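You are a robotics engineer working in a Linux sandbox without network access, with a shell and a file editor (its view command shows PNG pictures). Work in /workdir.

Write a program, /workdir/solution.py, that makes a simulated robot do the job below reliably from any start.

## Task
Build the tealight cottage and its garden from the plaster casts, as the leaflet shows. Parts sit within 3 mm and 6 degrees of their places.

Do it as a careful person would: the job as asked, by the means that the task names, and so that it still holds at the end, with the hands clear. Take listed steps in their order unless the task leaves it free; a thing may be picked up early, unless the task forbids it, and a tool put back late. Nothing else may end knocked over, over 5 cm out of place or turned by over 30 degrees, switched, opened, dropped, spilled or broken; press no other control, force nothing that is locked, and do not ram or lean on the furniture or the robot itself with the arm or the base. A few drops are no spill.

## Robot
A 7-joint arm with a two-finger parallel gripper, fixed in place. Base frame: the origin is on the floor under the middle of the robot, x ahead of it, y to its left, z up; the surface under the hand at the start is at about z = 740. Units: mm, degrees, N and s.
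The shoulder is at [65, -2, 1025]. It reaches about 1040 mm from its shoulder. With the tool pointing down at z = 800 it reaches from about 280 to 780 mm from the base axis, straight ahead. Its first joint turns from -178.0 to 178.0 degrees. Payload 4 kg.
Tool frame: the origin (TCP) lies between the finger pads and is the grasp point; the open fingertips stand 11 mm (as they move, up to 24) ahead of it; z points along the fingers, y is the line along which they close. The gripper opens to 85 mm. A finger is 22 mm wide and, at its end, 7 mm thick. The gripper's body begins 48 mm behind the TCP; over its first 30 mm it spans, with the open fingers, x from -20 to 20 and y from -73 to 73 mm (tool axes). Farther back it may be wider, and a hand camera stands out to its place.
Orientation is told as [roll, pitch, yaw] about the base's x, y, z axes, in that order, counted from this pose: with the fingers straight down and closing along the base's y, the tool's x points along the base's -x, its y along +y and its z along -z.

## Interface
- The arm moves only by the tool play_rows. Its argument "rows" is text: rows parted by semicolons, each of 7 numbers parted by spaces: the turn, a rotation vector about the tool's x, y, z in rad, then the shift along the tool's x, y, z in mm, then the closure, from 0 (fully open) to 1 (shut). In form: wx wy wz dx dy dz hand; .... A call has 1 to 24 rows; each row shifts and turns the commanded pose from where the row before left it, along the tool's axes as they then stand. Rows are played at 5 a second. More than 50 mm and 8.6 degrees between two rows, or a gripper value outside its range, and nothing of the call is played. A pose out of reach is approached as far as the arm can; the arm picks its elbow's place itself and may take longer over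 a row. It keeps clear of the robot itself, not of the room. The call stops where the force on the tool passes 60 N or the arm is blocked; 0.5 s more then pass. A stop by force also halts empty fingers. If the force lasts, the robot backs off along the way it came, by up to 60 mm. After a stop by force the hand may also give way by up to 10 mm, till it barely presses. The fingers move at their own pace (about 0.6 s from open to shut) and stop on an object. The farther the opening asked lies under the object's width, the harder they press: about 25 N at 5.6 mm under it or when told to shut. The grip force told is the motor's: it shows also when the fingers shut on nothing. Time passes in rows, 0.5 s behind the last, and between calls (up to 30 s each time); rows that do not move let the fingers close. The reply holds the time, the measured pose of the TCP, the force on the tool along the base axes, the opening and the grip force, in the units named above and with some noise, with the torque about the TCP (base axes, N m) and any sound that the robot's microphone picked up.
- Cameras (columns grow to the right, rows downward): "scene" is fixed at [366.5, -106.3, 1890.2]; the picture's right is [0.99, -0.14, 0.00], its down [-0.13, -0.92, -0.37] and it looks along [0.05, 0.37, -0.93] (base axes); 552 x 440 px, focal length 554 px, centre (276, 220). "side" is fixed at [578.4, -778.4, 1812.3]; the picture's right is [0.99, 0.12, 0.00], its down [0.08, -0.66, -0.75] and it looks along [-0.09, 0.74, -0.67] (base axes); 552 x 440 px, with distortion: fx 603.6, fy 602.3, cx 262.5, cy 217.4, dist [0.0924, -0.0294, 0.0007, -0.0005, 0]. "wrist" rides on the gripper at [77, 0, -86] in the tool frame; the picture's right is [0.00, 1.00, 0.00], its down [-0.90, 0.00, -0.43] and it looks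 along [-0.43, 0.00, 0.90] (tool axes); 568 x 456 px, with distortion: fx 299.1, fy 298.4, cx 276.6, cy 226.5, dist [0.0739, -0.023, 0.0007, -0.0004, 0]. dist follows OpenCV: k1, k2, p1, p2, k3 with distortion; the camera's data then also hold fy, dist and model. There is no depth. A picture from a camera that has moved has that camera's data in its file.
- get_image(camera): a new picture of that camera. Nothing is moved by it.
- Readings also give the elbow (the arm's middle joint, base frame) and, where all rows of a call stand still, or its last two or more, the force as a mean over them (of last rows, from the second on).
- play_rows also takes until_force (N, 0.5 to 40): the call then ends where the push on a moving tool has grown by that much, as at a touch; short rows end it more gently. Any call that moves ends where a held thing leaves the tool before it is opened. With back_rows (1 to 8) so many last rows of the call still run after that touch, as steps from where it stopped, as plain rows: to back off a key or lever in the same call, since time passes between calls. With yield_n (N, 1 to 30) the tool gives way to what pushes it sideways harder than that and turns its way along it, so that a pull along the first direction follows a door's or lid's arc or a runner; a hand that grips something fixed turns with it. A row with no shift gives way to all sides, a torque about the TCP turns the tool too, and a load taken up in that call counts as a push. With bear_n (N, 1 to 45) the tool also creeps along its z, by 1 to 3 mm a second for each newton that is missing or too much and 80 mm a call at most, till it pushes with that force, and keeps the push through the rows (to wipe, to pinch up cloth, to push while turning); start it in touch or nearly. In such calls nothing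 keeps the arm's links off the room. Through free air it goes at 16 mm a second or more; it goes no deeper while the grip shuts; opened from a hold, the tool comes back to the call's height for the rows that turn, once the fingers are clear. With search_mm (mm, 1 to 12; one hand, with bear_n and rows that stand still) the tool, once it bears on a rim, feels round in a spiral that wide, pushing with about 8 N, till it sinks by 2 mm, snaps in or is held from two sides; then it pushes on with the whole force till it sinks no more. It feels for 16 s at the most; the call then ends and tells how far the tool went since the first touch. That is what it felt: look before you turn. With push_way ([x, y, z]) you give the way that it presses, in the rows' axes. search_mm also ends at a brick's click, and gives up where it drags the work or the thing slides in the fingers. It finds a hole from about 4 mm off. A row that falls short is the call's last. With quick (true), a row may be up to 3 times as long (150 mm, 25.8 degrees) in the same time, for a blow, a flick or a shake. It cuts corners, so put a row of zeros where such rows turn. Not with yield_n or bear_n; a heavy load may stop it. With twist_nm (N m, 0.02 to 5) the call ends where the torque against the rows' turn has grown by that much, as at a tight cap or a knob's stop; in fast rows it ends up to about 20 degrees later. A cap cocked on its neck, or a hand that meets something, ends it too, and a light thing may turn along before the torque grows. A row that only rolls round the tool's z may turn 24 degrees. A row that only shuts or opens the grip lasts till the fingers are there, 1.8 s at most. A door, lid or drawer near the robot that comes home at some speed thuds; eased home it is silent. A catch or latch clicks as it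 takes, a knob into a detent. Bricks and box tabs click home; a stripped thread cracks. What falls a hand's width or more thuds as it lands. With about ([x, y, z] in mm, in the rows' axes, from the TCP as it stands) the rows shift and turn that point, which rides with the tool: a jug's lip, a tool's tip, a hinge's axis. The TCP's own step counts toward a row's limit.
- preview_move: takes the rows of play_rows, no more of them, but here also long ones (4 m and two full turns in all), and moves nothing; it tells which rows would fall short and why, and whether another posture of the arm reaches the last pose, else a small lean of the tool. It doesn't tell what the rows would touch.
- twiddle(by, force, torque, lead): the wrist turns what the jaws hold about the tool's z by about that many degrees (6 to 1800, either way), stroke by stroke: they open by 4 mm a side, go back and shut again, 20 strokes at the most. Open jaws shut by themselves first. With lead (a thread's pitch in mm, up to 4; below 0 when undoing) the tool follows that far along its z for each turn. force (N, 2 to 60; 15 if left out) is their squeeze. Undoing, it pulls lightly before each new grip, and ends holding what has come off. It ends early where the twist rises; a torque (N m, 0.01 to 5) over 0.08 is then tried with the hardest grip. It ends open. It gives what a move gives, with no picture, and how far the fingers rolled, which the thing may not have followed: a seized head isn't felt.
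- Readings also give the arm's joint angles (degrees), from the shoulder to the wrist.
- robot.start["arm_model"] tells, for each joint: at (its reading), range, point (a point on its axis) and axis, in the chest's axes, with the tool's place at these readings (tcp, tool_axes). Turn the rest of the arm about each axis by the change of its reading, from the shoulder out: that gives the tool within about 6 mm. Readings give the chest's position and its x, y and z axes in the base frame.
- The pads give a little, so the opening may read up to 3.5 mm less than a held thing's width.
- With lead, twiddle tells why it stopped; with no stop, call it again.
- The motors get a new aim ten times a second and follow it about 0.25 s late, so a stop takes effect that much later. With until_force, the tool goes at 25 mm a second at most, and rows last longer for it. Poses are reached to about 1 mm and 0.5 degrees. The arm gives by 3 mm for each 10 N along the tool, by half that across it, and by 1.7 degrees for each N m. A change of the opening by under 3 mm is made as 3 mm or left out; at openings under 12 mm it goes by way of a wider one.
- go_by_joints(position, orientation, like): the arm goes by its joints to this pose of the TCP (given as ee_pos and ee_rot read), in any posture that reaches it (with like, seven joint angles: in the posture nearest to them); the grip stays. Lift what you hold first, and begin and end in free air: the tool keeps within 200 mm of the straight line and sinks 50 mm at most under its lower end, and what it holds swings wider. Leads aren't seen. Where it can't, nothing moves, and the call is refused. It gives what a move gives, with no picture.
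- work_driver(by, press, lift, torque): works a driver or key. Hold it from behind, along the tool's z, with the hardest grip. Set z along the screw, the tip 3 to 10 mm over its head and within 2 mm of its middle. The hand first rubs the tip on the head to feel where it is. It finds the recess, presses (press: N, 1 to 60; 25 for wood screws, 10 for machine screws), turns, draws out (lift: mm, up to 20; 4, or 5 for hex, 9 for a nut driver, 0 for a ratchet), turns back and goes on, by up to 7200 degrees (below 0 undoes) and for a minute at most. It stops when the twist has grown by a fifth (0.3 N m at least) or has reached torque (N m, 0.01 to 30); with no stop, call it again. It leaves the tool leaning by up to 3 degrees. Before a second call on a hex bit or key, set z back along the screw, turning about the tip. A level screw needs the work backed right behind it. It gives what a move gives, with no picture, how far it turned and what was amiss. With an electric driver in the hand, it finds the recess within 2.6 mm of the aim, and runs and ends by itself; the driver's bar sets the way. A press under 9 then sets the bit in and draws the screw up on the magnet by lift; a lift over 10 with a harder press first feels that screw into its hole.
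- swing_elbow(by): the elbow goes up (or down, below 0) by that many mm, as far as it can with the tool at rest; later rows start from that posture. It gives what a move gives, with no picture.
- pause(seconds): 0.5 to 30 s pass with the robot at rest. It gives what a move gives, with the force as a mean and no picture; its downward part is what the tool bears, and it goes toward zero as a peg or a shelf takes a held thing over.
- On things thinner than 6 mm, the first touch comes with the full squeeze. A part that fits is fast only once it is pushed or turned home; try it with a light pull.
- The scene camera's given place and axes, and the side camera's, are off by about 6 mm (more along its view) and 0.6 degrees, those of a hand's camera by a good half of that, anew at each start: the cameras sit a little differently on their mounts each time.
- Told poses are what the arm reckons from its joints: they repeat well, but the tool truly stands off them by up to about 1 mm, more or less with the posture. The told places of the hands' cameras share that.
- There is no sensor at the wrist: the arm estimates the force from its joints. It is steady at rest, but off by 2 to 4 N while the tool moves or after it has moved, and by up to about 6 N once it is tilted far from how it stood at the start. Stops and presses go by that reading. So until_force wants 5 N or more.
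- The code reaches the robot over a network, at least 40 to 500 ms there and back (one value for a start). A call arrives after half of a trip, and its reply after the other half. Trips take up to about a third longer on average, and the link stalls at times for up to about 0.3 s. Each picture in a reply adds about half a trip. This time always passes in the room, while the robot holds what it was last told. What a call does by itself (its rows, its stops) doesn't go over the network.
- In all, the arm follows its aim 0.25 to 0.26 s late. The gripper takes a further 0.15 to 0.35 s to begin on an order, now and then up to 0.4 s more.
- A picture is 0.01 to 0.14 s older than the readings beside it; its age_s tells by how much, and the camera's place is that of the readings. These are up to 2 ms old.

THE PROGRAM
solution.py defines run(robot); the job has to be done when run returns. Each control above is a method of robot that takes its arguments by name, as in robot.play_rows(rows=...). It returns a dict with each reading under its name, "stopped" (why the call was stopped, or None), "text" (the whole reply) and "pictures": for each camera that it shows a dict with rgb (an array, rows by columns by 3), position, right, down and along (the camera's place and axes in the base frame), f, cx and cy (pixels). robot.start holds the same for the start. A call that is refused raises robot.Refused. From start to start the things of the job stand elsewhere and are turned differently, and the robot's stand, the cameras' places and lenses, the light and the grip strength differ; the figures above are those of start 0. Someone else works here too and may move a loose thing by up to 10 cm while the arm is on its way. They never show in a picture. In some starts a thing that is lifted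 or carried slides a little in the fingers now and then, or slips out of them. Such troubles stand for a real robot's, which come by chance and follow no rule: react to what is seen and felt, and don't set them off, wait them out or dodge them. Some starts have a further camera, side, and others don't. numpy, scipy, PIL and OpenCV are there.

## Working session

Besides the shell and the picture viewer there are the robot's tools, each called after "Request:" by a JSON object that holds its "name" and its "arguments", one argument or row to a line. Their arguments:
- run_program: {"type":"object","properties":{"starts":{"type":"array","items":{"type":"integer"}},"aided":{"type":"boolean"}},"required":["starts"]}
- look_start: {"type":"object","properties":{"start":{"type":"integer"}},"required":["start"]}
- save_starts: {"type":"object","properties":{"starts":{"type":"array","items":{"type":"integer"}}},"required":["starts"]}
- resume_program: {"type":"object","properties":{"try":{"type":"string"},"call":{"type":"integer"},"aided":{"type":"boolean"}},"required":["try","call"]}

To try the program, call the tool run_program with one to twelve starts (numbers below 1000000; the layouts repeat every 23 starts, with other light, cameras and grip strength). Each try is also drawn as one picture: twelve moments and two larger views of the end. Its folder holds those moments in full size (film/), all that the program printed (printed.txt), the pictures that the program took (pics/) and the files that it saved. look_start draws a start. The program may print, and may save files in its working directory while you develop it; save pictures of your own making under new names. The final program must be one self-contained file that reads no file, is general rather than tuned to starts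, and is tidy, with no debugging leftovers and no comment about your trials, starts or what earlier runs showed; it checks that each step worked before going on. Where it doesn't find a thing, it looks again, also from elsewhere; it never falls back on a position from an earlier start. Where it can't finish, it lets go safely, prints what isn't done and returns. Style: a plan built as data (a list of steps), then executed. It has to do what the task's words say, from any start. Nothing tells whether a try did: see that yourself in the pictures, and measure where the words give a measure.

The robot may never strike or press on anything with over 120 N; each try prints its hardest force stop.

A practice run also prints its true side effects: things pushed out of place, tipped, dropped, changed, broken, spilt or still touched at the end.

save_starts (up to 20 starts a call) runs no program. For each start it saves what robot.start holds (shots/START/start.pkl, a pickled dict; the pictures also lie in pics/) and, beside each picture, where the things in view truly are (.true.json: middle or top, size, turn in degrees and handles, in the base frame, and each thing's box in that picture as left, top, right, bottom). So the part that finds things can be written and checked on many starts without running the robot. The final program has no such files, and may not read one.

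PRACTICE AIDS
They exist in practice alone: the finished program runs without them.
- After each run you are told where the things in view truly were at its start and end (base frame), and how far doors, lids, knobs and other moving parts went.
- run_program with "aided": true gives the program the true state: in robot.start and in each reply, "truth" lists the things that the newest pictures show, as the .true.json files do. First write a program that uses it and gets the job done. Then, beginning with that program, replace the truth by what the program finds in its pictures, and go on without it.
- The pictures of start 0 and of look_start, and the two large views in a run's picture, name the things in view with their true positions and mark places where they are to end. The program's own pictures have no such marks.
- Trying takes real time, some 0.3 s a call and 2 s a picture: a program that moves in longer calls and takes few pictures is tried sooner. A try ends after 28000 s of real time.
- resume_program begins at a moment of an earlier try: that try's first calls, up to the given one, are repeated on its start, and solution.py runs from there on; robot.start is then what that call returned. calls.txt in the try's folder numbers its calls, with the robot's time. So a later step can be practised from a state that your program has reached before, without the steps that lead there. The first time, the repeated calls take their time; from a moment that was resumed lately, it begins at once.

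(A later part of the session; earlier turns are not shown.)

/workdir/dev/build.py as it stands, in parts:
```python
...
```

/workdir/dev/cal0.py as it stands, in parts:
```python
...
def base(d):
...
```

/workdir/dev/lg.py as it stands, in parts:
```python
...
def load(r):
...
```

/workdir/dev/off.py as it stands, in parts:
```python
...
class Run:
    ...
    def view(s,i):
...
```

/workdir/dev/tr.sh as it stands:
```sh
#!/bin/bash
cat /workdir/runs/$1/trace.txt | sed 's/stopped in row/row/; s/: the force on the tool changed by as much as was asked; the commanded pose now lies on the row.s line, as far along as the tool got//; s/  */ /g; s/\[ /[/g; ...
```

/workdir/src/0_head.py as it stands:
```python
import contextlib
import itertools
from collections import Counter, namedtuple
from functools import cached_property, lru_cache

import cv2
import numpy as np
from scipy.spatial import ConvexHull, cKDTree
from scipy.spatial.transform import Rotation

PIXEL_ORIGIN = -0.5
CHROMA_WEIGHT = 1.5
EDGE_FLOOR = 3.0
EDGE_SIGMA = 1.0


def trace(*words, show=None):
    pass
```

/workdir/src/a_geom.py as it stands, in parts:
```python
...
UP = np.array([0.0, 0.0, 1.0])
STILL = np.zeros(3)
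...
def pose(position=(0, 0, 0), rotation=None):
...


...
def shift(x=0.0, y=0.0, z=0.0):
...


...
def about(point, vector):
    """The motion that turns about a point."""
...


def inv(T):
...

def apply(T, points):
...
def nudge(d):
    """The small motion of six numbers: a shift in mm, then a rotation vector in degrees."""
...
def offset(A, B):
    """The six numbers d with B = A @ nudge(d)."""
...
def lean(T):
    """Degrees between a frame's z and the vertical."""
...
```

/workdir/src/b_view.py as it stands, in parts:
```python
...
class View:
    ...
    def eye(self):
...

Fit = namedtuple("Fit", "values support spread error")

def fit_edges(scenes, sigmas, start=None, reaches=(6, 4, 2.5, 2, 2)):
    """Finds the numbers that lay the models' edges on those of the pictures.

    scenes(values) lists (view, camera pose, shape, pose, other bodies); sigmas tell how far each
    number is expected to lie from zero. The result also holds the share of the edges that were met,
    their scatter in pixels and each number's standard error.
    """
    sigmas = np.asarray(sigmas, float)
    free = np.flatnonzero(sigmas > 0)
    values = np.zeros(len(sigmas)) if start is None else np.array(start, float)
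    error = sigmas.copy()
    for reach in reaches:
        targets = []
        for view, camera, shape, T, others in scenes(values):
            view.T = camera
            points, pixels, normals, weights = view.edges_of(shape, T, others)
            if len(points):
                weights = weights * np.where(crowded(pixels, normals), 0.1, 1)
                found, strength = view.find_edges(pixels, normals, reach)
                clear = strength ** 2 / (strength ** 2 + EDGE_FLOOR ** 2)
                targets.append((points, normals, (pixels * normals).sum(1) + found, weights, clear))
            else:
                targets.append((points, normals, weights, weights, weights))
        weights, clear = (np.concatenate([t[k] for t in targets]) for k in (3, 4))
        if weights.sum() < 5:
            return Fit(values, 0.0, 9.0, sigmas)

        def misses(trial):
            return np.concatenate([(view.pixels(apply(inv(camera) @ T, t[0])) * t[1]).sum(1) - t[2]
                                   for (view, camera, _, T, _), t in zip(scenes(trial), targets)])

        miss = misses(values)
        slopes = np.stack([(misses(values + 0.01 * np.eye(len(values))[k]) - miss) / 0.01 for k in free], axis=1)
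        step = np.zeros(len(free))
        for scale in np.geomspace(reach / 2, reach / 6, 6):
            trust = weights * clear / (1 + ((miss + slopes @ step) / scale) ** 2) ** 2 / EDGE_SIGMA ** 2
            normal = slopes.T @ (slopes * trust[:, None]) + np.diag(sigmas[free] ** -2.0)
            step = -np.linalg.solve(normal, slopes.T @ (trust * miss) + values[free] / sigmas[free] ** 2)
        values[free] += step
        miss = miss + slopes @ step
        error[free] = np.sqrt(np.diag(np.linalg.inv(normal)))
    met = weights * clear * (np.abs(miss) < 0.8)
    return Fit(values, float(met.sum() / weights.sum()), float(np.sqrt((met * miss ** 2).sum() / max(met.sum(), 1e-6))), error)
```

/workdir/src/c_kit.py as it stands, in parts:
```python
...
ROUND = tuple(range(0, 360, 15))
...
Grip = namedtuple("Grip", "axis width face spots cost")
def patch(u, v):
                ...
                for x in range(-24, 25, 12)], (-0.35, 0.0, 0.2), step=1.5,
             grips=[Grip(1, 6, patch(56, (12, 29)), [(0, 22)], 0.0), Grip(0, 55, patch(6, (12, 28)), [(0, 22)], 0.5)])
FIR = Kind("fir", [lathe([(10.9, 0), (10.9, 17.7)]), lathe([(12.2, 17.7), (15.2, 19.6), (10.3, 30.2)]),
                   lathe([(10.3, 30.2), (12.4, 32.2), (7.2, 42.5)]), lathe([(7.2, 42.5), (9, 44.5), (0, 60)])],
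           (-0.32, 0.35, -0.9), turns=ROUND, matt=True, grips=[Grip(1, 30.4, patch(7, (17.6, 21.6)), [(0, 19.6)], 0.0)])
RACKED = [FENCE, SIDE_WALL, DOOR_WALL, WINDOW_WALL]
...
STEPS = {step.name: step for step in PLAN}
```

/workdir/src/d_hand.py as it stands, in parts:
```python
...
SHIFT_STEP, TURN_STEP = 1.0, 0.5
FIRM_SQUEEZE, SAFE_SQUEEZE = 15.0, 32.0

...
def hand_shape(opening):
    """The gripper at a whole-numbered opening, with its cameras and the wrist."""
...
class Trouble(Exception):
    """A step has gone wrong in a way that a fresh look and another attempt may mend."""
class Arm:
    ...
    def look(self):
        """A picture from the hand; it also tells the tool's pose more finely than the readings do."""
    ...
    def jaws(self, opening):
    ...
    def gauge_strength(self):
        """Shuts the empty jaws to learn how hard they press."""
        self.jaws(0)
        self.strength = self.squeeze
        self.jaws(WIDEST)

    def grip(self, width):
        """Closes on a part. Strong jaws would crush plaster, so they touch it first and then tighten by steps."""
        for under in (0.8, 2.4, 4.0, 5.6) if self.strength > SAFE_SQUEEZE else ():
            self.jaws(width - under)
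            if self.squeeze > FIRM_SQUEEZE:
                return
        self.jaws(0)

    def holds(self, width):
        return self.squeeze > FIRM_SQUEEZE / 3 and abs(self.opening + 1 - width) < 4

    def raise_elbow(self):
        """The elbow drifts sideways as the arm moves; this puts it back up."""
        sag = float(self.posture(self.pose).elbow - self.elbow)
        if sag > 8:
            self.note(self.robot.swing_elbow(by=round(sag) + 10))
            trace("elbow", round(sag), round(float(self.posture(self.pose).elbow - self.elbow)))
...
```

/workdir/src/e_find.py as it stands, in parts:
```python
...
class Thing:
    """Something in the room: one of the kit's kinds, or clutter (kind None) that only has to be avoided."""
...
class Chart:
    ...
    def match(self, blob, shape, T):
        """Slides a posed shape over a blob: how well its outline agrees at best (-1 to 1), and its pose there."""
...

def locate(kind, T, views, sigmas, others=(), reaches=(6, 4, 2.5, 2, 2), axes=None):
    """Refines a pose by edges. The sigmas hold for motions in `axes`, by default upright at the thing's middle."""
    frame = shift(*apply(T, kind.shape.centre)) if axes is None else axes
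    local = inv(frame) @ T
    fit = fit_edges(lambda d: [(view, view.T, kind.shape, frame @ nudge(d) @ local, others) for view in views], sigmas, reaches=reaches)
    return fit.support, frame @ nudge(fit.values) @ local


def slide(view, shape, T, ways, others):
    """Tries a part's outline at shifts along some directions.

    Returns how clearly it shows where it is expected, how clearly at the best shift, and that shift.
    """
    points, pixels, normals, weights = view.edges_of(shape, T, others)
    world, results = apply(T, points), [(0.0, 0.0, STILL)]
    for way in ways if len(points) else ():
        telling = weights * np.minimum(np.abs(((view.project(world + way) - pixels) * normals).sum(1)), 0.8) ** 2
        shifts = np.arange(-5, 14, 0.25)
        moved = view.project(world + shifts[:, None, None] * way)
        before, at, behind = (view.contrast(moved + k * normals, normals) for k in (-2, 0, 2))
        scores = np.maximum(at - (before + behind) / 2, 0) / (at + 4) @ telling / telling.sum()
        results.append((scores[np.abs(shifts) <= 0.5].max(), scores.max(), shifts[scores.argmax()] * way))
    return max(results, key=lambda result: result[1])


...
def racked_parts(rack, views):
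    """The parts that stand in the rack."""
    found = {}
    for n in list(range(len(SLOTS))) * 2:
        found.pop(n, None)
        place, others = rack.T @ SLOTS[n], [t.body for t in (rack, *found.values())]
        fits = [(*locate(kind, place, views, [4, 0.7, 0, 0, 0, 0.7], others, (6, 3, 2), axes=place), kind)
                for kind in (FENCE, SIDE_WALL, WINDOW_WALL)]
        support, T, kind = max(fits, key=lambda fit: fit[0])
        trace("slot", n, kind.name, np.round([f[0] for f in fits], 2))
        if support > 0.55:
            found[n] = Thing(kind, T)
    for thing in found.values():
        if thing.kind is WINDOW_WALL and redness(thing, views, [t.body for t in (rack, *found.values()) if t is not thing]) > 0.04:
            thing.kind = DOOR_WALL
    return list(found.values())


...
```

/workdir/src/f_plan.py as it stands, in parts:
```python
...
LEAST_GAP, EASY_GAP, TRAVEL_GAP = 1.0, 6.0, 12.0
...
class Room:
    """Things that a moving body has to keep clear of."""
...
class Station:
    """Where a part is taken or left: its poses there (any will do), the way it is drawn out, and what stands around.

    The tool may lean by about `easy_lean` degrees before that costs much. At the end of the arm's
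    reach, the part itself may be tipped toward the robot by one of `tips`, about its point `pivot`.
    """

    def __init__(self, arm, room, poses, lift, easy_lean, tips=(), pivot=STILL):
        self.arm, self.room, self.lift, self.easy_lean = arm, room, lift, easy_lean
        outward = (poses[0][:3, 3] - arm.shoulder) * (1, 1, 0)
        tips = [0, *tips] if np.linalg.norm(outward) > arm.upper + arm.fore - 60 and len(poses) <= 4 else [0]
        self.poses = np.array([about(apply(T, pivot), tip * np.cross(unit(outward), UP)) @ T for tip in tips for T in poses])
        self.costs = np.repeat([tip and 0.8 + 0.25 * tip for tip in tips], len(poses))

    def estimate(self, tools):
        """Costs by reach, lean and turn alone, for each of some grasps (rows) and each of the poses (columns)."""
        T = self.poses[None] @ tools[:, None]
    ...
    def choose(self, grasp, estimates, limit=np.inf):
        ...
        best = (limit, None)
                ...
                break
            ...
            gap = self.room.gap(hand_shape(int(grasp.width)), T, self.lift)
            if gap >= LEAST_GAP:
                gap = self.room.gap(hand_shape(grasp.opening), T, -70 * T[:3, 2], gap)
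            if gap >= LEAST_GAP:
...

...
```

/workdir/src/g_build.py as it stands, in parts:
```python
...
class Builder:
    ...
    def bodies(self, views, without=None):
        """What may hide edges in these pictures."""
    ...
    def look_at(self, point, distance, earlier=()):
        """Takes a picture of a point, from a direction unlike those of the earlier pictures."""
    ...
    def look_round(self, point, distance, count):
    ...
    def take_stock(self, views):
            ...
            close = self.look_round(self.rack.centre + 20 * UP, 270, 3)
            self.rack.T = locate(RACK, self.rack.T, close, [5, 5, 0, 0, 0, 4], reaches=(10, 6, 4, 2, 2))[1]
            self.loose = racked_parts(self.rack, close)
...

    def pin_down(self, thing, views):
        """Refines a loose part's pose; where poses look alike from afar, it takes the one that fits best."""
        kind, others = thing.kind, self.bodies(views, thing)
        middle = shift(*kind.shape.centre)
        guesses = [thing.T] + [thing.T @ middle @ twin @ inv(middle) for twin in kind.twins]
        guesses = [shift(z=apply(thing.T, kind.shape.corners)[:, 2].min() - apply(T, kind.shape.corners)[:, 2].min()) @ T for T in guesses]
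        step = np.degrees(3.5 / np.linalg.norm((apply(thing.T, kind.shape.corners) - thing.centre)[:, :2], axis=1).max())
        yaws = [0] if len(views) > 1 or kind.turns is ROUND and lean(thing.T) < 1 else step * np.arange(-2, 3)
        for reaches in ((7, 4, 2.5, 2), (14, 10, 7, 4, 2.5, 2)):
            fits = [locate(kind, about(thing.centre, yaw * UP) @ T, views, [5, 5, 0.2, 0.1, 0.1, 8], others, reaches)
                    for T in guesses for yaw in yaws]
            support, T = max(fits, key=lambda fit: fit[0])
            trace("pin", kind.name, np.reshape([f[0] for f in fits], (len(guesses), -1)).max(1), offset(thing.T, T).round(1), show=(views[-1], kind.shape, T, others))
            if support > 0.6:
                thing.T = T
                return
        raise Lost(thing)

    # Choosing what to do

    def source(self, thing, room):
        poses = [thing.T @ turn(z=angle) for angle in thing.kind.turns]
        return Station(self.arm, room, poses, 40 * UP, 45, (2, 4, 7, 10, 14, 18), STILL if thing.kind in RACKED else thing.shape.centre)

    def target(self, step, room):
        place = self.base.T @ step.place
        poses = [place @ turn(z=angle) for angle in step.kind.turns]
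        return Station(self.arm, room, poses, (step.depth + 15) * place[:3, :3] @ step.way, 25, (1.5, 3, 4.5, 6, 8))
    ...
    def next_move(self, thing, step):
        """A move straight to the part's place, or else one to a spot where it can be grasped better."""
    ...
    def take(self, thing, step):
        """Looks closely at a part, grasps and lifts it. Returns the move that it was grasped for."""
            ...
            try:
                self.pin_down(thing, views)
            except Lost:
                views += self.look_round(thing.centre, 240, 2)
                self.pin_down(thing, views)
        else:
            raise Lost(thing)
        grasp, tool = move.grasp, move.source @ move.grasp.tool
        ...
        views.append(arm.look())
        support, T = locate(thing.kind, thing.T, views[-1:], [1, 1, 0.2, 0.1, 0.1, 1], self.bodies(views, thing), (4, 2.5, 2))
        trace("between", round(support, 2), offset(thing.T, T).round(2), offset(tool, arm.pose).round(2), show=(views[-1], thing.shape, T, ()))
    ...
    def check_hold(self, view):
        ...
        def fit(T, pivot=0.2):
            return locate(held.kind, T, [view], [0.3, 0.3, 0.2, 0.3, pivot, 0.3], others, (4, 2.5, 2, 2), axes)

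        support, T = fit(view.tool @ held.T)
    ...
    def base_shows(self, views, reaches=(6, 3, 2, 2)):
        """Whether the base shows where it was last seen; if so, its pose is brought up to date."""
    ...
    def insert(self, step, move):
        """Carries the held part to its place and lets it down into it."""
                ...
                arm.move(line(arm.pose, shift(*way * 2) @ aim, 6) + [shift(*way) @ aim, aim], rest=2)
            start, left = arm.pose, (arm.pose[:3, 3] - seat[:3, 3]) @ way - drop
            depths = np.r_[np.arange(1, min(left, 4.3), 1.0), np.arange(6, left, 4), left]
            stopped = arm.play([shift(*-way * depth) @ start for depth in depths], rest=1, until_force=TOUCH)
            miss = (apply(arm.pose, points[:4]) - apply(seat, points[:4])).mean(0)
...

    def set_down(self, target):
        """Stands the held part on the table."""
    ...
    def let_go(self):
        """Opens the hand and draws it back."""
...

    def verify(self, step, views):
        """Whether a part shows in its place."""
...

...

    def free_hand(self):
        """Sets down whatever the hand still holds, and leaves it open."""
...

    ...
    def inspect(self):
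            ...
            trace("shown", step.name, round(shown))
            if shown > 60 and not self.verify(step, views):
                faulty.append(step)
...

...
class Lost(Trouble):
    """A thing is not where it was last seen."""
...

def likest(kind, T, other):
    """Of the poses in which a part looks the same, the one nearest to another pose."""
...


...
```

View /workdir/view/a.png

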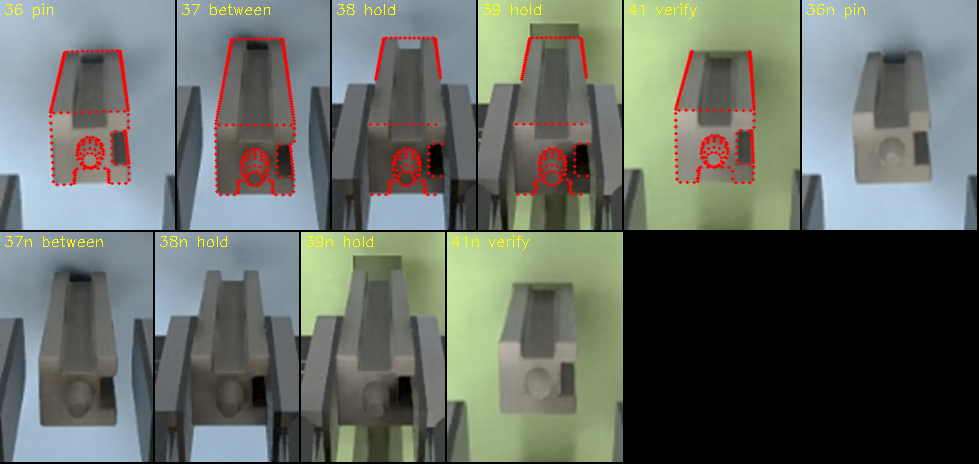

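```bash
cd /workdir; python3 - <<'E'
p='src/b_view.py';s=open(p).read()
s=s.replace('Fit = namedtuple("Fit", "values support spread error")','Fit = namedtuple("Fit", "values support evidence")')
s=s.replace('''    number is expected to lie from zero. The result also holds the share of the edges that were met,
    their scatter in pixels and each number's standard error.
''','''    number is expected to lie from zero. The result also holds the share of the edges that were met,
    and how many more were met than chance would give.
''')
s=s.replace("    error = sigmas.copy()\n","").replace("return Fit(values, 0.0, 9.0, sigmas)","return Fit(values, 0.0, 0.0)")
s=s.replace("        error[free] = np.sqrt(np.diag(np.linalg.inv(normal)))\n","")
s=s.replace("float(np.sqrt((met * miss ** 2).sum() / max(met.sum(), 1e-6))), error)","float(met.sum() - CHANCE * weights.sum()))")
open(p,'w').write(s)
p='src/0_head.py';s=open(p).read()
s=s.replace("EDGE_SIGMA = 1.0\n","EDGE_SIGMA = 1.0\nCHANCE = 0.45\n")
open(p,'w').write(s)
E
cat > /tmp/a.py <<'E'
exec(open('dev/off.py').read())
import re
def ev(kind,T,views,sig,reaches):
    frame=shift(*apply(T,kind.shape.centre));local=inv(frame)@T
    f=fit_edges(lambda d:[(v,v.T,kind.shape,frame@nudge(d)@local,()) for v in views],sig,reaches=reaches)
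    return f.support,f.evidence/(f.support-CHANCE)
out=[]
for r in sys.argv[2:]:
    R=Run(r);last=None
    for l in open(R.d+'/trace.txt'):
        if l.startswith('STEP'): kind=STEPS[l[5:].split(' @')[0]].kind
        m=re.match(r'\[(\d+)/(\d+)\] (pin|between|verify)',l)
        if not m or not kind.twins: continue
        if m[3]=='pin': last=m;continue
        for m in ([last,m] if m[3]=='between' else [m]):
            v=R.view(int(m[2]));T0=R.shows[int(m[1])][3];mid=shift(*kind.shape.centre)
            out.append((r,kind.name,m[3],m[1],[ev(kind,T0@mid@t@inv(mid),[v],[2,2,.2,.1,.1,3],(4,2.5,2)) for t in [np.eye(4)]+kind.twins]))
pickle.dump(out,open(sys.argv[1],'wb'))
E
python3 /tmp/a.py /tmp/p1 $(ls -d runs/017*) & python3 /tmp/a.py /tmp/p2 $(ls -d runs/025*); wait; cat > /tmp/b.py <<'E'
import pickle,numpy as np
O=pickle.load(open('/tmp/p1','rb'))+pickle.load(open('/tmp/p2','rb'))
for name in ('post','slab'):
  for w in ('pin','between','verify'):
    for c in (0.3,0.45,0.55):
        M=[]
        for r,n,k,i,f in O:
            if n==name and k==w:
                f=np.array(f);e=(f[:,0]-c)*f[:,1];M.append((round(float(e[0]-e[1:].max()),1),r[5:]+':'+i))
        M.sort();print(name,w,c,len(M),[m[0] for m in M[:8]],'med',M[len(M)//2][0],[m[1] for m in M[:3]])
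E
python3 /tmp/b.py
```

```text
post pin 0.3 56 [-11.1, -5.0, -1.0, -0.3, 0.1, 0.6, 1.6, 2.0] med 9.0 ['025_start8:36', '025_start8:17', '017_start3:40']
post pin 0.45 56 [-7.2, -1.2, 0.9, 1.6, 2.6, 2.7, 3.1, 3.6] med 9.2 ['025_start8:36', '025_start8:17', '017_start3:40']
post pin 0.55 56 [-4.6, 1.2, 2.1, 2.6, 3.4, 4.5, 4.7, 4.7] med 9.0 ['025_start8:36', '025_start8:17', '017_start3:40']
post between 0.3 56 [-15.9, 1.8, 3.8, 5.4, 5.7, 6.0, 6.1, 6.7] med 11.0 ['025_start8:37', '025_start1:8', '025_start7:11']
post between 0.45 56 [-12.1, -2.5, 4.8, 5.7, 5.7, 6.1, 6.4, 7.0] med 11.0 ['025_start8:37', '025_start7:11', '025_start1:8']
post between 0.55 56 [-9.6, -6.7, 5.2, 5.3, 5.7, 5.8, 6.1, 6.8] med 10.5 ['025_start8:37', '025_start7:11', '017_start6:11']
post verify 0.3 56 [-12.6, 1.4, 3.9, 4.1, 5.5, 5.7, 5.7, 6.7] med 8.9 ['025_start8:41', '025_start1:36', '025_start5:43']
post verify 0.45 56 [-10.1, 4.6, 4.7, 5.3, 6.6, 7.2, 7.3, 7.4] med 9.8 ['025_start8:41', '017_start3:49', '025_start1:36']
post verify 0.55 56 [-8.5, 3.6, 5.0, 5.2, 6.9, 7.2, 7.2, 7.4] med 10.0 ['025_start8:41', '017_start3:36', '017_start3:49']
slab pin 0.3 31 [15.0, 15.6, 19.4, 20.6, 22.0, 22.9, 25.6, 25.7] med 28.7 ['025_start5:188', '017_start5:185', '025_start7:166']
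slab pin 0.45 31 [14.2, 16.0, 17.2, 18.0, 19.9, 22.2, 23.0, 23.8] med 29.5 ['025_start5:188', '017_start5:185', '025_start7:166']
slab pin 0.55 31 [13.6, 15.2, 15.8, 16.2, 19.4, 21.3, 21.8, 22.1] med 29.2 ['025_start5:188', '025_start3:188', '025_start7:166']
slab between 0.3 31 [21.0, 21.2, 21.7, 23.1, 23.3, 23.7, 23.9, 25.7] med 37.6 ['025_start11:173', '025_start9:185', '025_start9:159']
slab between 0.45 31 [18.5, 20.3, 21.4, 21.6, 21.8, 21.9, 22.3, 24.0] med 37.2 ['025_start11:173', '025_start7:167', '025_start3:189']
slab between 0.55 31 [16.9, 18.5, 19.9, 20.5, 20.6, 22.3, 22.6, 22.8] med 36.9 ['025_start11:173', '025_start7:167', '025_start3:189']
slab verify 0.3 22 [5.4, 12.8, 14.5, 16.1, 16.7, 17.6, 18.6, 20.7] med 25.6 ['025_start10:179', '025_start5:206', '025_start1:169']
slab verify 0.45 22 [3.5, 13.2, 14.1, 14.8, 15.6, 15.8, 17.3, 19.5] med 25.6 ['025_start10:179', '025_start5:206', '017_start4:222']
slab verify 0.55 22 [2.2, 12.8, 13.5, 13.5, 13.9, 16.3, 17.1, 18.7] med 24.2 ['025_start10:179', '017_start4:222', '025_start3:197']
```

```bash
cd /workdir; cat > /tmp/a.py <<'E'
import pickle,sys
for d in sys.argv[1:]:
    C=pickle.load(open('runs/%s/calls.pkl'%d,'rb'));out=[];i=0
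    while i<len(C)-2:
        if C[i][0]=='get_image' and C[i-1][0]=='play_rows' and C[i+1][0]=='play_rows' and ';' not in C[i+1][1]['rows'] and float(C[i+1][1]['rows'].split()[-1])>float(C[i-1][1]['rows'].split()[-1])+0.05 and any('until_force' in C[k][1] for k in (i-1,i-2)):
            s=[];i+=1
            while C[i][0]=='play_rows' and ';' not in C[i][1]['rows']:
                s.append('%.1f>%.1f/%.0f'%(85*(1-float(C[i][1]['rows'].split()[-1])),C[i][2]['opening'],C[i][2]['finger_force']));i+=1
            out.append(' '.join(s[1::2]))
        i+=1
    print(d,' | '.join(out))
E
python3 /tmp/a.py 025_start1 025_start9; for r in 3 5 7 9; do dev/tr.sh 025_start$r | grep -B5 -E "^TROUBLE" | cut -c1-170;  dev/tr.sh 025_start$r | grep -E "^(stock|grasp False)" | tail -n +2 | cut -c1-330; done
```

```text
025_start1 37.4>37.9/0 35.8>37.9/18 | 17.0>18.0/4 15.4>18.0/20 | 17.0>18.0/2 15.4>18.0/20 | 17.0>18.0/2 15.4>18.0/20 | 17.0>18.0/2 15.4>18.0/21 | 6.0>7.2/0 4.4>6.7/21 | 6.0>6.7/0 4.4>6.7/35 | 6.0>6.7/2 4.4>6.7/35 | 6.0>6.7/35 | 17.2>18.0/3 15.6>18.0/20 | 17.2>18.0/3 15.6>18.0/20 | 14.9>16.1/3 13.3>16.1/20 | 21.2>22.1/2 19.6>22.1/20 | 21.2>22.1/2 19.6>22.1/20 | 17.2>17.5/1 15.6>17.5/19 | 17.2>17.5/0 15.6>17.5/19 | 54.2>55.9/42 | 54.2>55.9/41 | 29.6>29.5/0 28.0>29.5/18 | 29.6>29.5/0 28.0>29.5/41
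025_start9 37.4>38.0/0 35.8>37.6/18 | 17.0>18.0/4 15.4>18.0/19 | 17.0>18.0/2 15.4>18.0/18 | 17.0>18.0/2 15.4>18.0/18 | 17.0>18.0/2 15.4>18.0/19 | 6.0>6.8/6 4.4>6.8/19 | 6.0>6.8/0 4.4>6.8/34 | 6.0>6.8/1 4.4>6.8/33 | 6.0>6.8/2 4.4>6.8/17 | 17.2>18.0/3 15.6>18.0/18 | 17.2>18.0/3 15.6>18.0/18 | 14.9>16.0/2 13.3>16.0/17 | 21.2>22.0/3 19.6>22.0/17 | 21.2>22.0/3 19.6>22.0/18 | 21.2>22.0/2 19.6>22.0/17 | 21.2>22.0/2 19.6>22.0/18 | 17.2>18.0/2 15.6>18.0/17 | 17.2>17.6/2 15.6>17.6/18 | 54.2>56.0/18 | 54.2>56.0/6 52.6>56.0/18 | 29.6>30.0/0 28.0>30.0/18 | 29.6>29.6/0 28.0>29.6/0 26.4>29.6/18 | 29.6>30.0/0 28.0>29.6/18
grasp True 4.5 18 lean 16 10 tips 10 0
[132/105] between 0.78 [0.16 -0.09 0.02 0.02 -0.02 0.08] [0.27 0.53 -0.42 0.02 -0.09 0.08]
opening 18.0 21.7 [-1.1 -1.5 -0.4]
[133/106] hold 0.75 [0.01 -0.09 -0.13 0.1 0.05 -0.1] 0.44 0.44 [0.1 0. -0.2]
STOP @314 row 5: the held thing left the tool; the commanded pose is now the measured one
TROUBLE the arm stopped: row 5: the held thing left the tool; the commanded pose is now the measured one T0 @314
stock 3 [('fence', 213.0, 481.0, 0), ('fence', 183.0, 455.0, 0), ('chimney pot', 438.0, 281.0, 0), ('chimney pot', 446.0, 235.0, 0), ('slab', 640.0, 271.0, 0), ('slab', 550.0, 161.0, 0), ('ridge', 696.0, 105.0, 0), ('fir', 376.0, 383.0, 0), ('gable', 314.0, 751.0, 0), ('fir', 812.0, 367.0, 0)]
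grasp False 2.0 30.4 lean 30 30 tips 0 0
elbow 21 6
[160/121] pin slab [0.94 0.73] [-0.4 -1.2 0.2 -0. 0. -0.5]
grasp True 6.9 22 lean 37 8 tips 14 38
[161/122] between 0.53 [-0.14 -1.65 0.02 -0. -0. -0.01] [1.35 1.88 -3.04 0.29 -0.3 -0.11]
opening 16.0 19.5 [-0.6 1.5 7.4]
TROUBLE the fingers did not close on it as expected T0 @386
stock 5 [('fence', 194.0, 431.0, 0), ('fence', 156.0, 416.0, 0), ('chimney pot', 593.0, 329.0, 0), ('slab', 863.0, 217.0, 0), ('chimney pot', 469.0, 71.0, 0), ('fir', 545.0, 235.0, 0), ('fir', 721.0, 153.0, 0)]
grasp False 3.9 46 lean 20 20 tips 0 0
[247/183] pin fir [0.73] [0.7 -1.4 -0. -0. -0. 0.]
grasp True 2.5 30.4 lean 30 30 tips 0 0
[248/184] between 0.68 [-0.58 -0.02 -0. -0. 0. 0.] [0.53 -0.08 -0.09 0.31 -0.38 -0.03]
opening 29.6 17.8 [0.3 0.5 0.5]
STOP @634 row 7: the held thing left the tool; the commanded pose is now the measured one
TROUBLE the arm stopped: row 7: the held thing left the tool; the commanded pose is now the measured one T0 @634
grasp False 0.6 22 lean 0 0 tips 0 0
grasp False 0.6 22 lean 0 0 tips 0 0
stock 6 [('fir', 882.0, 225.0, 0)]
```

```bash
cd /workdir; python3 - <<'E'
import pickle
C=pickle.load(open('runs/025_start10/calls.pkl','rb'))
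for i in (556,557,558): print(i+1,C[i][0],C[i][1] if i==558 else '',{k:C[i][2].get(k) for k in('ee_pos','ee_rot','ft_force','finger_force')})
E
cat > solution.py <<'E'
def run(robot):
    print(robot.start.get("ee_pos"))
    for i in range(13):
        r=robot.play_rows(rows="0 0 0 0 0.17 0.98 1;0 0 0 0 0 0 1".replace("0 0.17 0.98",DIR))
        print(r["ee_pos"],r["ft_force"],r["opening"],r["finger_force"],"CRASH" if "crash" in r["text"] else "")
        if "crash" in r["text"]: break
E
python3 - <<'E'
import pickle,numpy as np
C=pickle.load(open('/workdir/runs/025_start10/calls.pkl','rb'))
R=np.array([x.split() for x in C[558][1]['rows'].split(';')],float)[:,3:6].sum(0);R/=np.linalg.norm(R)
open('/workdir/solution.py','a').write('DIR="%.2f %.2f %.2f"\n'%tuple(R))
E
```

```text
557 play_rows  {'ee_pos': [381.0, 231.7, 792.2], 'ee_rot': [0.5, -10.5, -44.8], 'ft_force': [1.0, 0.0, 2.6], 'finger_force': 36.0}
558 get_image  {'ee_pos': None, 'ee_rot': None, 'ft_force': None, 'finger_force': None}
559 play_rows {'rows': '0.000 0.000 0.000 0.2 -0.0 1.0 1.000;0.000 0.000 0.000 0.2 -0.0 1.0 1.000;0.000 0.000 0.000 0.1 -0.0 1.0 1.000;0.000 0.000 0.000 0.2 -0.0 0.9 1.000;0.000 0.000 0.000 0.4 -0.1 2.0 1.000;0.000 0.000 0.000 0.6 0.0 3.3 1.000;0.000 0.000 0.000 -0.0 0.0 0.0 1.000', 'until_force': 6.0} {'ee_pos': [380.9, 230.9, 783.3], 'ee_rot': [0.5, -10.5, -44.8], 'ft_force': [1.1, -0.3, 2.3], 'finger_force': 2.7}
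```

Request:
{"name": "resume_program", "arguments": {
  "try": "025_start10",
  "call": 558
}}

```text
start 10: the program ran to its end; ended at 969 s after 13 calls; force stops 0; side effects: ct fence0 is still touched; picture: runs/026_start10/film.png
truly, at the start (base frame, mm): garden base middle [459.0, 218.0, 748.0], turned -134.0 degrees; battery tealight middle [669.0, 166.0, 757.0], turned 0.0 degrees; corner post middle [183.0, 358.0, 776.0], turned 169.0 degrees; corner post middle [290.0, 237.0, 776.0], turned 48.0 degrees; corner post middle [301.0, 141.0, 776.0], turned -141.0 degrees; corner post middle [312.0, 548.0, 776.0], turned 34.0 degrees; picket fence middle [241.0, 298.0, 764.0], turned -46.0 degrees; picket fence middle [269.0, 326.0, 764.0], turned -46.0 degrees; side wall middle [298.0, 354.0, 776.0], turned -46.0 degrees; side wall middle [326.0, 382.0, 776.0], turned -46.0 degrees; door wall middle [355.0, 410.0, 776.0], turned -46.0 degrees; window wall middle [384.0, 438.0, 776.0], turned -46.0 degrees; cottage gable middle [189.0, 604.0, 770.0], turned -21.0 degrees; roof slab middle [509.0, -51.0, 754.0], turned 135.0 degrees; chimney pot middle [739.0, 71.0, 752.0], turned -117.0 degrees; potted fir middle [749.0, 141.0, 769.0], turned -23.0 degrees
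truly, at the end (base frame, mm): garden base middle [459.0, 218.0, 748.0], turned -134.0 degrees; battery tealight middle [476.0, 201.0, 767.0], turned 1.0 degrees; corner post middle [419.0, 190.0, 783.0], turned -44.0 degrees; corner post middle [532.0, 213.0, 783.0], turned 136.0 degrees; corner post middle [465.0, 145.0, 783.0], turned 46.0 degrees; corner post middle [486.0, 258.0, 783.0], turned -136.0 degrees; picket fence middle [380.0, 233.0, 764.0], turned 45.0 degrees; picket fence middle [442.0, 296.0, 764.0], turned 46.0 degrees; side wall middle [441.0, 168.0, 784.0], turned -44.0 degrees; side wall middle [509.0, 235.0, 784.0], turned -45.0 degrees; door wall middle [452.0, 224.0, 784.0], turned -134.0 degrees; window wall middle [498.0, 178.0, 784.0], turned -135.0 degrees; cottage gable middle [442.0, 167.0, 842.0], turned 45.0 degrees; roof slab middle [452.0, 225.0, 842.0], turned -135.0 degrees; chimney pot middle [509.0, 236.0, 873.0], turned -115.0 degrees; potted fir middle [749.0, 141.0, 769.0], turned -23.0 degrees
[381.2, 231.7, 792.0]
[381.1, 231.6, 791.0] [1.1, 0.7, 2.9] 56.1 35.6 
[381.0, 231.5, 789.9] [0.7, -0.5, 3.1] 56.1 35.6 
[381.2, 231.8, 788.9] [1.9, -0.6, 1.9] 56.1 35.4 
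[380.9, 231.7, 788.0] [1.8, -1.3, 1.8] 56.1 36.2 
[381.0, 231.7, 786.8] [2.1, -1.3, 2.2] 56.1 35.8 
[381.0, 231.5, 785.8] [2.3, -0.8, 2.3] 56.1 35.9 
[381.0, 231.5, 784.7] [2.1, -1.9, 1.7] 56.1 35.4 
[380.9, 231.7, 783.8] [1.9, -1.2, 1.6] 56.1 36.0 
[381.1, 231.9, 783.3] [2.4, -1.0, 3.2] 56.1 36.0 
[381.0, 231.8, 783.2] [2.2, -1.2, 6.7] 56.1 36.0 
[381.0, 231.9, 783.1] [2.0, -1.4, 9.1] 56.1 35.3 
[381.1, 231.9, 783.1] [2.1, -1.5, 9.1] 56.1 36.4 
[381.1, 231.9, 783.0] [1.9, -1.6, 11.4] 56.1 35.8
```

```bash
cd /workdir; python3 - <<'E'
p='src/d_hand.py';s=open(p).read()
s=s.replace("FIRM_SQUEEZE, SAFE_SQUEEZE = 15.0, 32.0","FIRM_SQUEEZE, HARD_SQUEEZE, WEAK_JAWS = 14.0, 28.0, 19.5")
old=s[s.index("    def grip(self"):s.index("    def holds(")]
s=s.replace(old,'''    def grip(self, width):
        """Closes on a part. Strong jaws would crush plaster: they touch it first and then tighten by steps,
        and start over if the squeeze has turned out hard."""
        if self.strength < WEAK_JAWS:
            return self.jaws(0)
        for attempt in range(4):
            if attempt:
                self.jaws(width + 3)
            for under in (0.8, 2.4, 4.0, 5.6, width):
                self.jaws(width - under)
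                if self.squeeze > FIRM_SQUEEZE:
                    break
            if self.squeeze < HARD_SQUEEZE or not self.holds(width):
                return

''')
s=s.replace('"""Shuts the empty jaws to learn how hard they press."""','"""Shuts the empty jaws to learn how strong they are."""')
open(p,'w').write(s)

p='src/c_kit.py';s=open(p).read()
s=s.replace("Grip(0, 55, patch(6, (12, 28))","Grip(0, 56, patch(6, (12, 28))").replace("Grip(1, 30.4, patch","Grip(1, 30, patch")
open(p,'w').write(s)

p='src/e_find.py';s=open(p).read()
s=s.replace('''def locate(kind, T, views''','''Sighting = namedtuple("Sighting", "support T evidence")


def locate(kind, T, views''')
s=s.replace("    return fit.support, frame @ nudge(fit.values) @ local\n","    return Sighting(fit.support, frame @ nudge(fit.values) @ local, fit.evidence)\n")
s=s.replace('''        fits = [(*locate(kind, place, views, [4, 0.7, 0, 0, 0, 0.7], others, (6, 3, 2), axes=place), kind)''','''        fits = [(*locate(kind, place, views, [4, 0.7, 0, 0, 0, 0.7], others, (6, 3, 2), axes=place)[:2], kind)''')
s=s.replace('''def slide(view''','''def lookalikes(kind, T):
    """A part's pose, followed by those in which it has the same outline."""
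    middle = shift(*kind.shape.centre)
    return [T] + [T @ middle @ twin @ inv(middle) for twin in kind.twins]


def slide(view''')
open(p,'w').write(s)

p='src/f_plan.py';s=open(p).read()
s=s.replace('''    reach, the part itself may be tipped toward the robot by one of `tips`, about its point `pivot`.
    """

    def __init__(self, arm, room, poses, lift, easy_lean, tips=(), pivot=STILL):
        self.arm, self.room, self.lift, self.easy_lean = arm, room, lift, easy_lean
''','''    reach, the part itself may be tipped toward the robot by one of `tips`, about its point `pivot`;
    the open hand then also has to clear the part as it `stands`.
    """

    def __init__(self, arm, room, poses, lift, easy_lean, tips=(), pivot=STILL, stands=None):
        self.arm, self.room, self.lift, self.easy_lean, self.stands = arm, room, lift, easy_lean, stands
''')
s=s.replace('''            if gap >= LEAST_GAP:
                blind =''','''            if gap >= LEAST_GAP and self.costs[k] and self.stands:
                gap = min(gap, 3 * Room([self.stands]).gap(hand_shape(grasp.opening), T, -70 * T[:3, 2], 2.0) - 2 * LEAST_GAP)
            if gap >= LEAST_GAP:
                blind =''')
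open(p,'w').write(s)

p='src/g_build.py';s=open(p).read()
old=s[s.index("    def pin_down("):s.index("    # Choosing what to do")]
s=s.replace(old,'''    def pin_down(self, thing, views):
        """Refines a loose part's pose. Returns whether that pose clearly beats those that look like it."""
        kind, others = thing.kind, self.bodies(views, thing)
        corners = kind.shape.corners
        guesses = [shift(z=apply(thing.T, corners)[:, 2].min() - apply(T, corners)[:, 2].min()) @ T for T in lookalikes(kind, thing.T)]
        step = np.degrees(3.5 / np.linalg.norm((apply(thing.T, corners) - thing.centre)[:, :2], axis=1).max())
        yaws = [0] if len(views) > 1 or kind.turns is ROUND and lean(thing.T) < 1 else step * np.arange(-2, 3)
        for reaches in ((7, 4, 2.5, 2), (14, 10, 7, 4, 2.5, 2)):
            fits = [surest(locate(kind, about(thing.centre, yaw * UP) @ T, views, [5, 5, 0.2, 0.1, 0.1, 8], others, reaches)
                           for yaw in yaws) for T in guesses]
            best = surest(fits)
            trace("pin", kind.name, round(best.support, 2), np.round([f.evidence for f in fits]), offset(thing.T, best.T).round(1), show=(views[-1], kind.shape, best.T, others))
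            if best.support > 0.6:
                thing.T = best.T
                return all(fit is best or fit.evidence < best.evidence - 8 for fit in fits)
        raise Lost(thing)

    def examine(self, thing, views):
        """Pins a part down, with further pictures from elsewhere while it is unclear."""
        while len(views) < 4:
            with contextlib.suppress(Lost):
                if self.pin_down(thing, views):
                    return
            views.append(self.look_at(thing.centre, 200, views))
        self.pin_down(thing, views)

''')
s=s.replace('''            try:
                self.pin_down(thing, views)
            except Lost:
                views += self.look_round(thing.centre, 240, 2)
                self.pin_down(thing, views)
''','''            self.examine(thing, views)
''')
s=s.replace("STILL if thing.kind in RACKED else thing.shape.centre)","\n                       STILL if thing.kind in RACKED else thing.shape.centre, thing)").replace("18), \n","18),\n")
s=s.replace("reaches=(10, 6, 4, 2, 2))[1]","reaches=(10, 6, 4, 2, 2)).T")
s=s.replace("support, T = locate(","support, T, _ = locate(")
s=s.replace('''            return locate(held.kind, T, [view], [0.3, 0.3, 0.2, 0.3, pivot, 0.3], others, (4, 2.5, 2, 2), axes)
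''','''            return locate(held.kind, T, [view], [0.3, 0.3, 0.2, 0.3, pivot, 0.3], others, (4, 2.5, 2, 2), axes)[:2]
''')
s=s.replace('''@ way - drop
            depths = np.r_[np.arange(1, min(left, 4.3), 1.0), np.arange(6, left, 4), left]
''','''@ way - max(drop, 0.4)
            depths = sorted({*np.arange(1, min(left, 5.5)), *np.arange(8, left - 6, 4), *np.arange(left, max(left - 4.5, 5.5), -1), left})
''')
old=s[s.index("    def verify("):s.index("    def free_hand(")]
s=s.replace(old,'''    def sits(self, step, views):
        """Whether a part shows in its place. If it shows beside it or turned wrongly, it counts as loose again."""
        place = Thing(step.kind, self.base.T @ step.place)
        others = self.bodies(views, place)
        fits = [locate(step.kind, T, views, [1.5, 1.5, 1.5, 1.5, 1.5, 2], others, (5, 3, 2, 2)) for T in lookalikes(step.kind, place.T)]
        support, T, _ = surest(fits) if surest(fits).evidence > fits[0].evidence + 5 else fits[0]
        miss = offset(place.T, T)
        trace("verify", step.name, round(support, 2), miss.round(2), np.round([f.evidence for f in fits]), show=(views[-1], place.shape, T, others))
        if support > 0.45 and np.linalg.norm(miss[:3]) < 2.5 and np.linalg.norm(miss[3:]) < 5:
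            return True
        if support > 0.6:
            self.loose.append(Thing(step.kind, T))
        return False

    def carry_out(self, step):
        for _ in range(4):
            parts = [thing for thing in self.loose if thing.kind is step.kind]
            if not parts:
                raise Trouble("no such part was found")
            in_the_way = [thing for thing in parts if np.linalg.norm((thing.T - self.base.T @ step.place)[:3, 3]) < 20]
            move, final = self.take(min(in_the_way or parts, key=lambda thing: self.next_move(thing, step)[0]), step)
            if not final:
                self.loose.append(self.set_down(move.target))
                continue
            self.insert(step, move)
            self.let_go()
            views, known = [self.arm.look()], len(self.loose)
            if not self.base_shows(views):
                raise Lost(self.base)
            if self.sits(step, views):
                self.built[step] = step.place
                return
            if len(self.loose) == known:
                break
        raise Trouble("it does not sit in its place")

''')
s=s.replace("if shown > 60 and not self.verify(step, views):","if shown > 60 and not self.sits(step, views):")
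s=s.replace('''def likest(''','''def surest(sightings):
    return max(sightings, key=lambda sighting: sighting.evidence)


def likest(''')
open(p,'w').write(s)
E
python3 dev/build.py debug; python3 -m pyflakes solution.py 2>/dev/null | head; python3 -c "import ast;ast.parse(open('solution.py').read())"; grep -n "locate(" src/*.py | cut -c1-110
```

```text
src/e_find.py:204:def locate(kind, T, views, sigmas, others=(), reaches=(6, 4, 2.5, 2, 2), axes=None):
src/e_find.py:255:        fits = [(*locate(kind, place, views, [4, 0.7, 0, 0, 0, 0.7], others, (6, 3, 2), axes
src/g_build.py:146:            self.rack.T = locate(RACK, self.rack.T, close, [5, 5, 0, 0, 0, 4], reaches=(10,
src/g_build.py:164:            fits = [surest(locate(kind, about(thing.centre, yaw * UP) @ T, views, [5, 5, 0.
src/g_build.py:261:        support, T, _ = locate(thing.kind, thing.T, views[-1:], [1, 1, 0.2, 0.1, 0.1, 1], s
src/g_build.py:292:            return locate(held.kind, T, [view], [0.3, 0.3, 0.2, 0.3, pivot, 0.3], others, (
src/g_build.py:312:        support, T, _ = locate(BASE, self.base.T, views, [2, 2, 0.7, 0.15, 0.15, 1], self.b
src/g_build.py:329:                support, T, _ = locate(guide.kind, guide.T, [view], [0.4, 0.4, 0.1, 0.2, 0.
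src/g_build.py:396:        fits = [locate(step.kind, T, views, [1.5, 1.5, 1.5, 1.5, 1.5, 2], others, (5, 3, 2,
```

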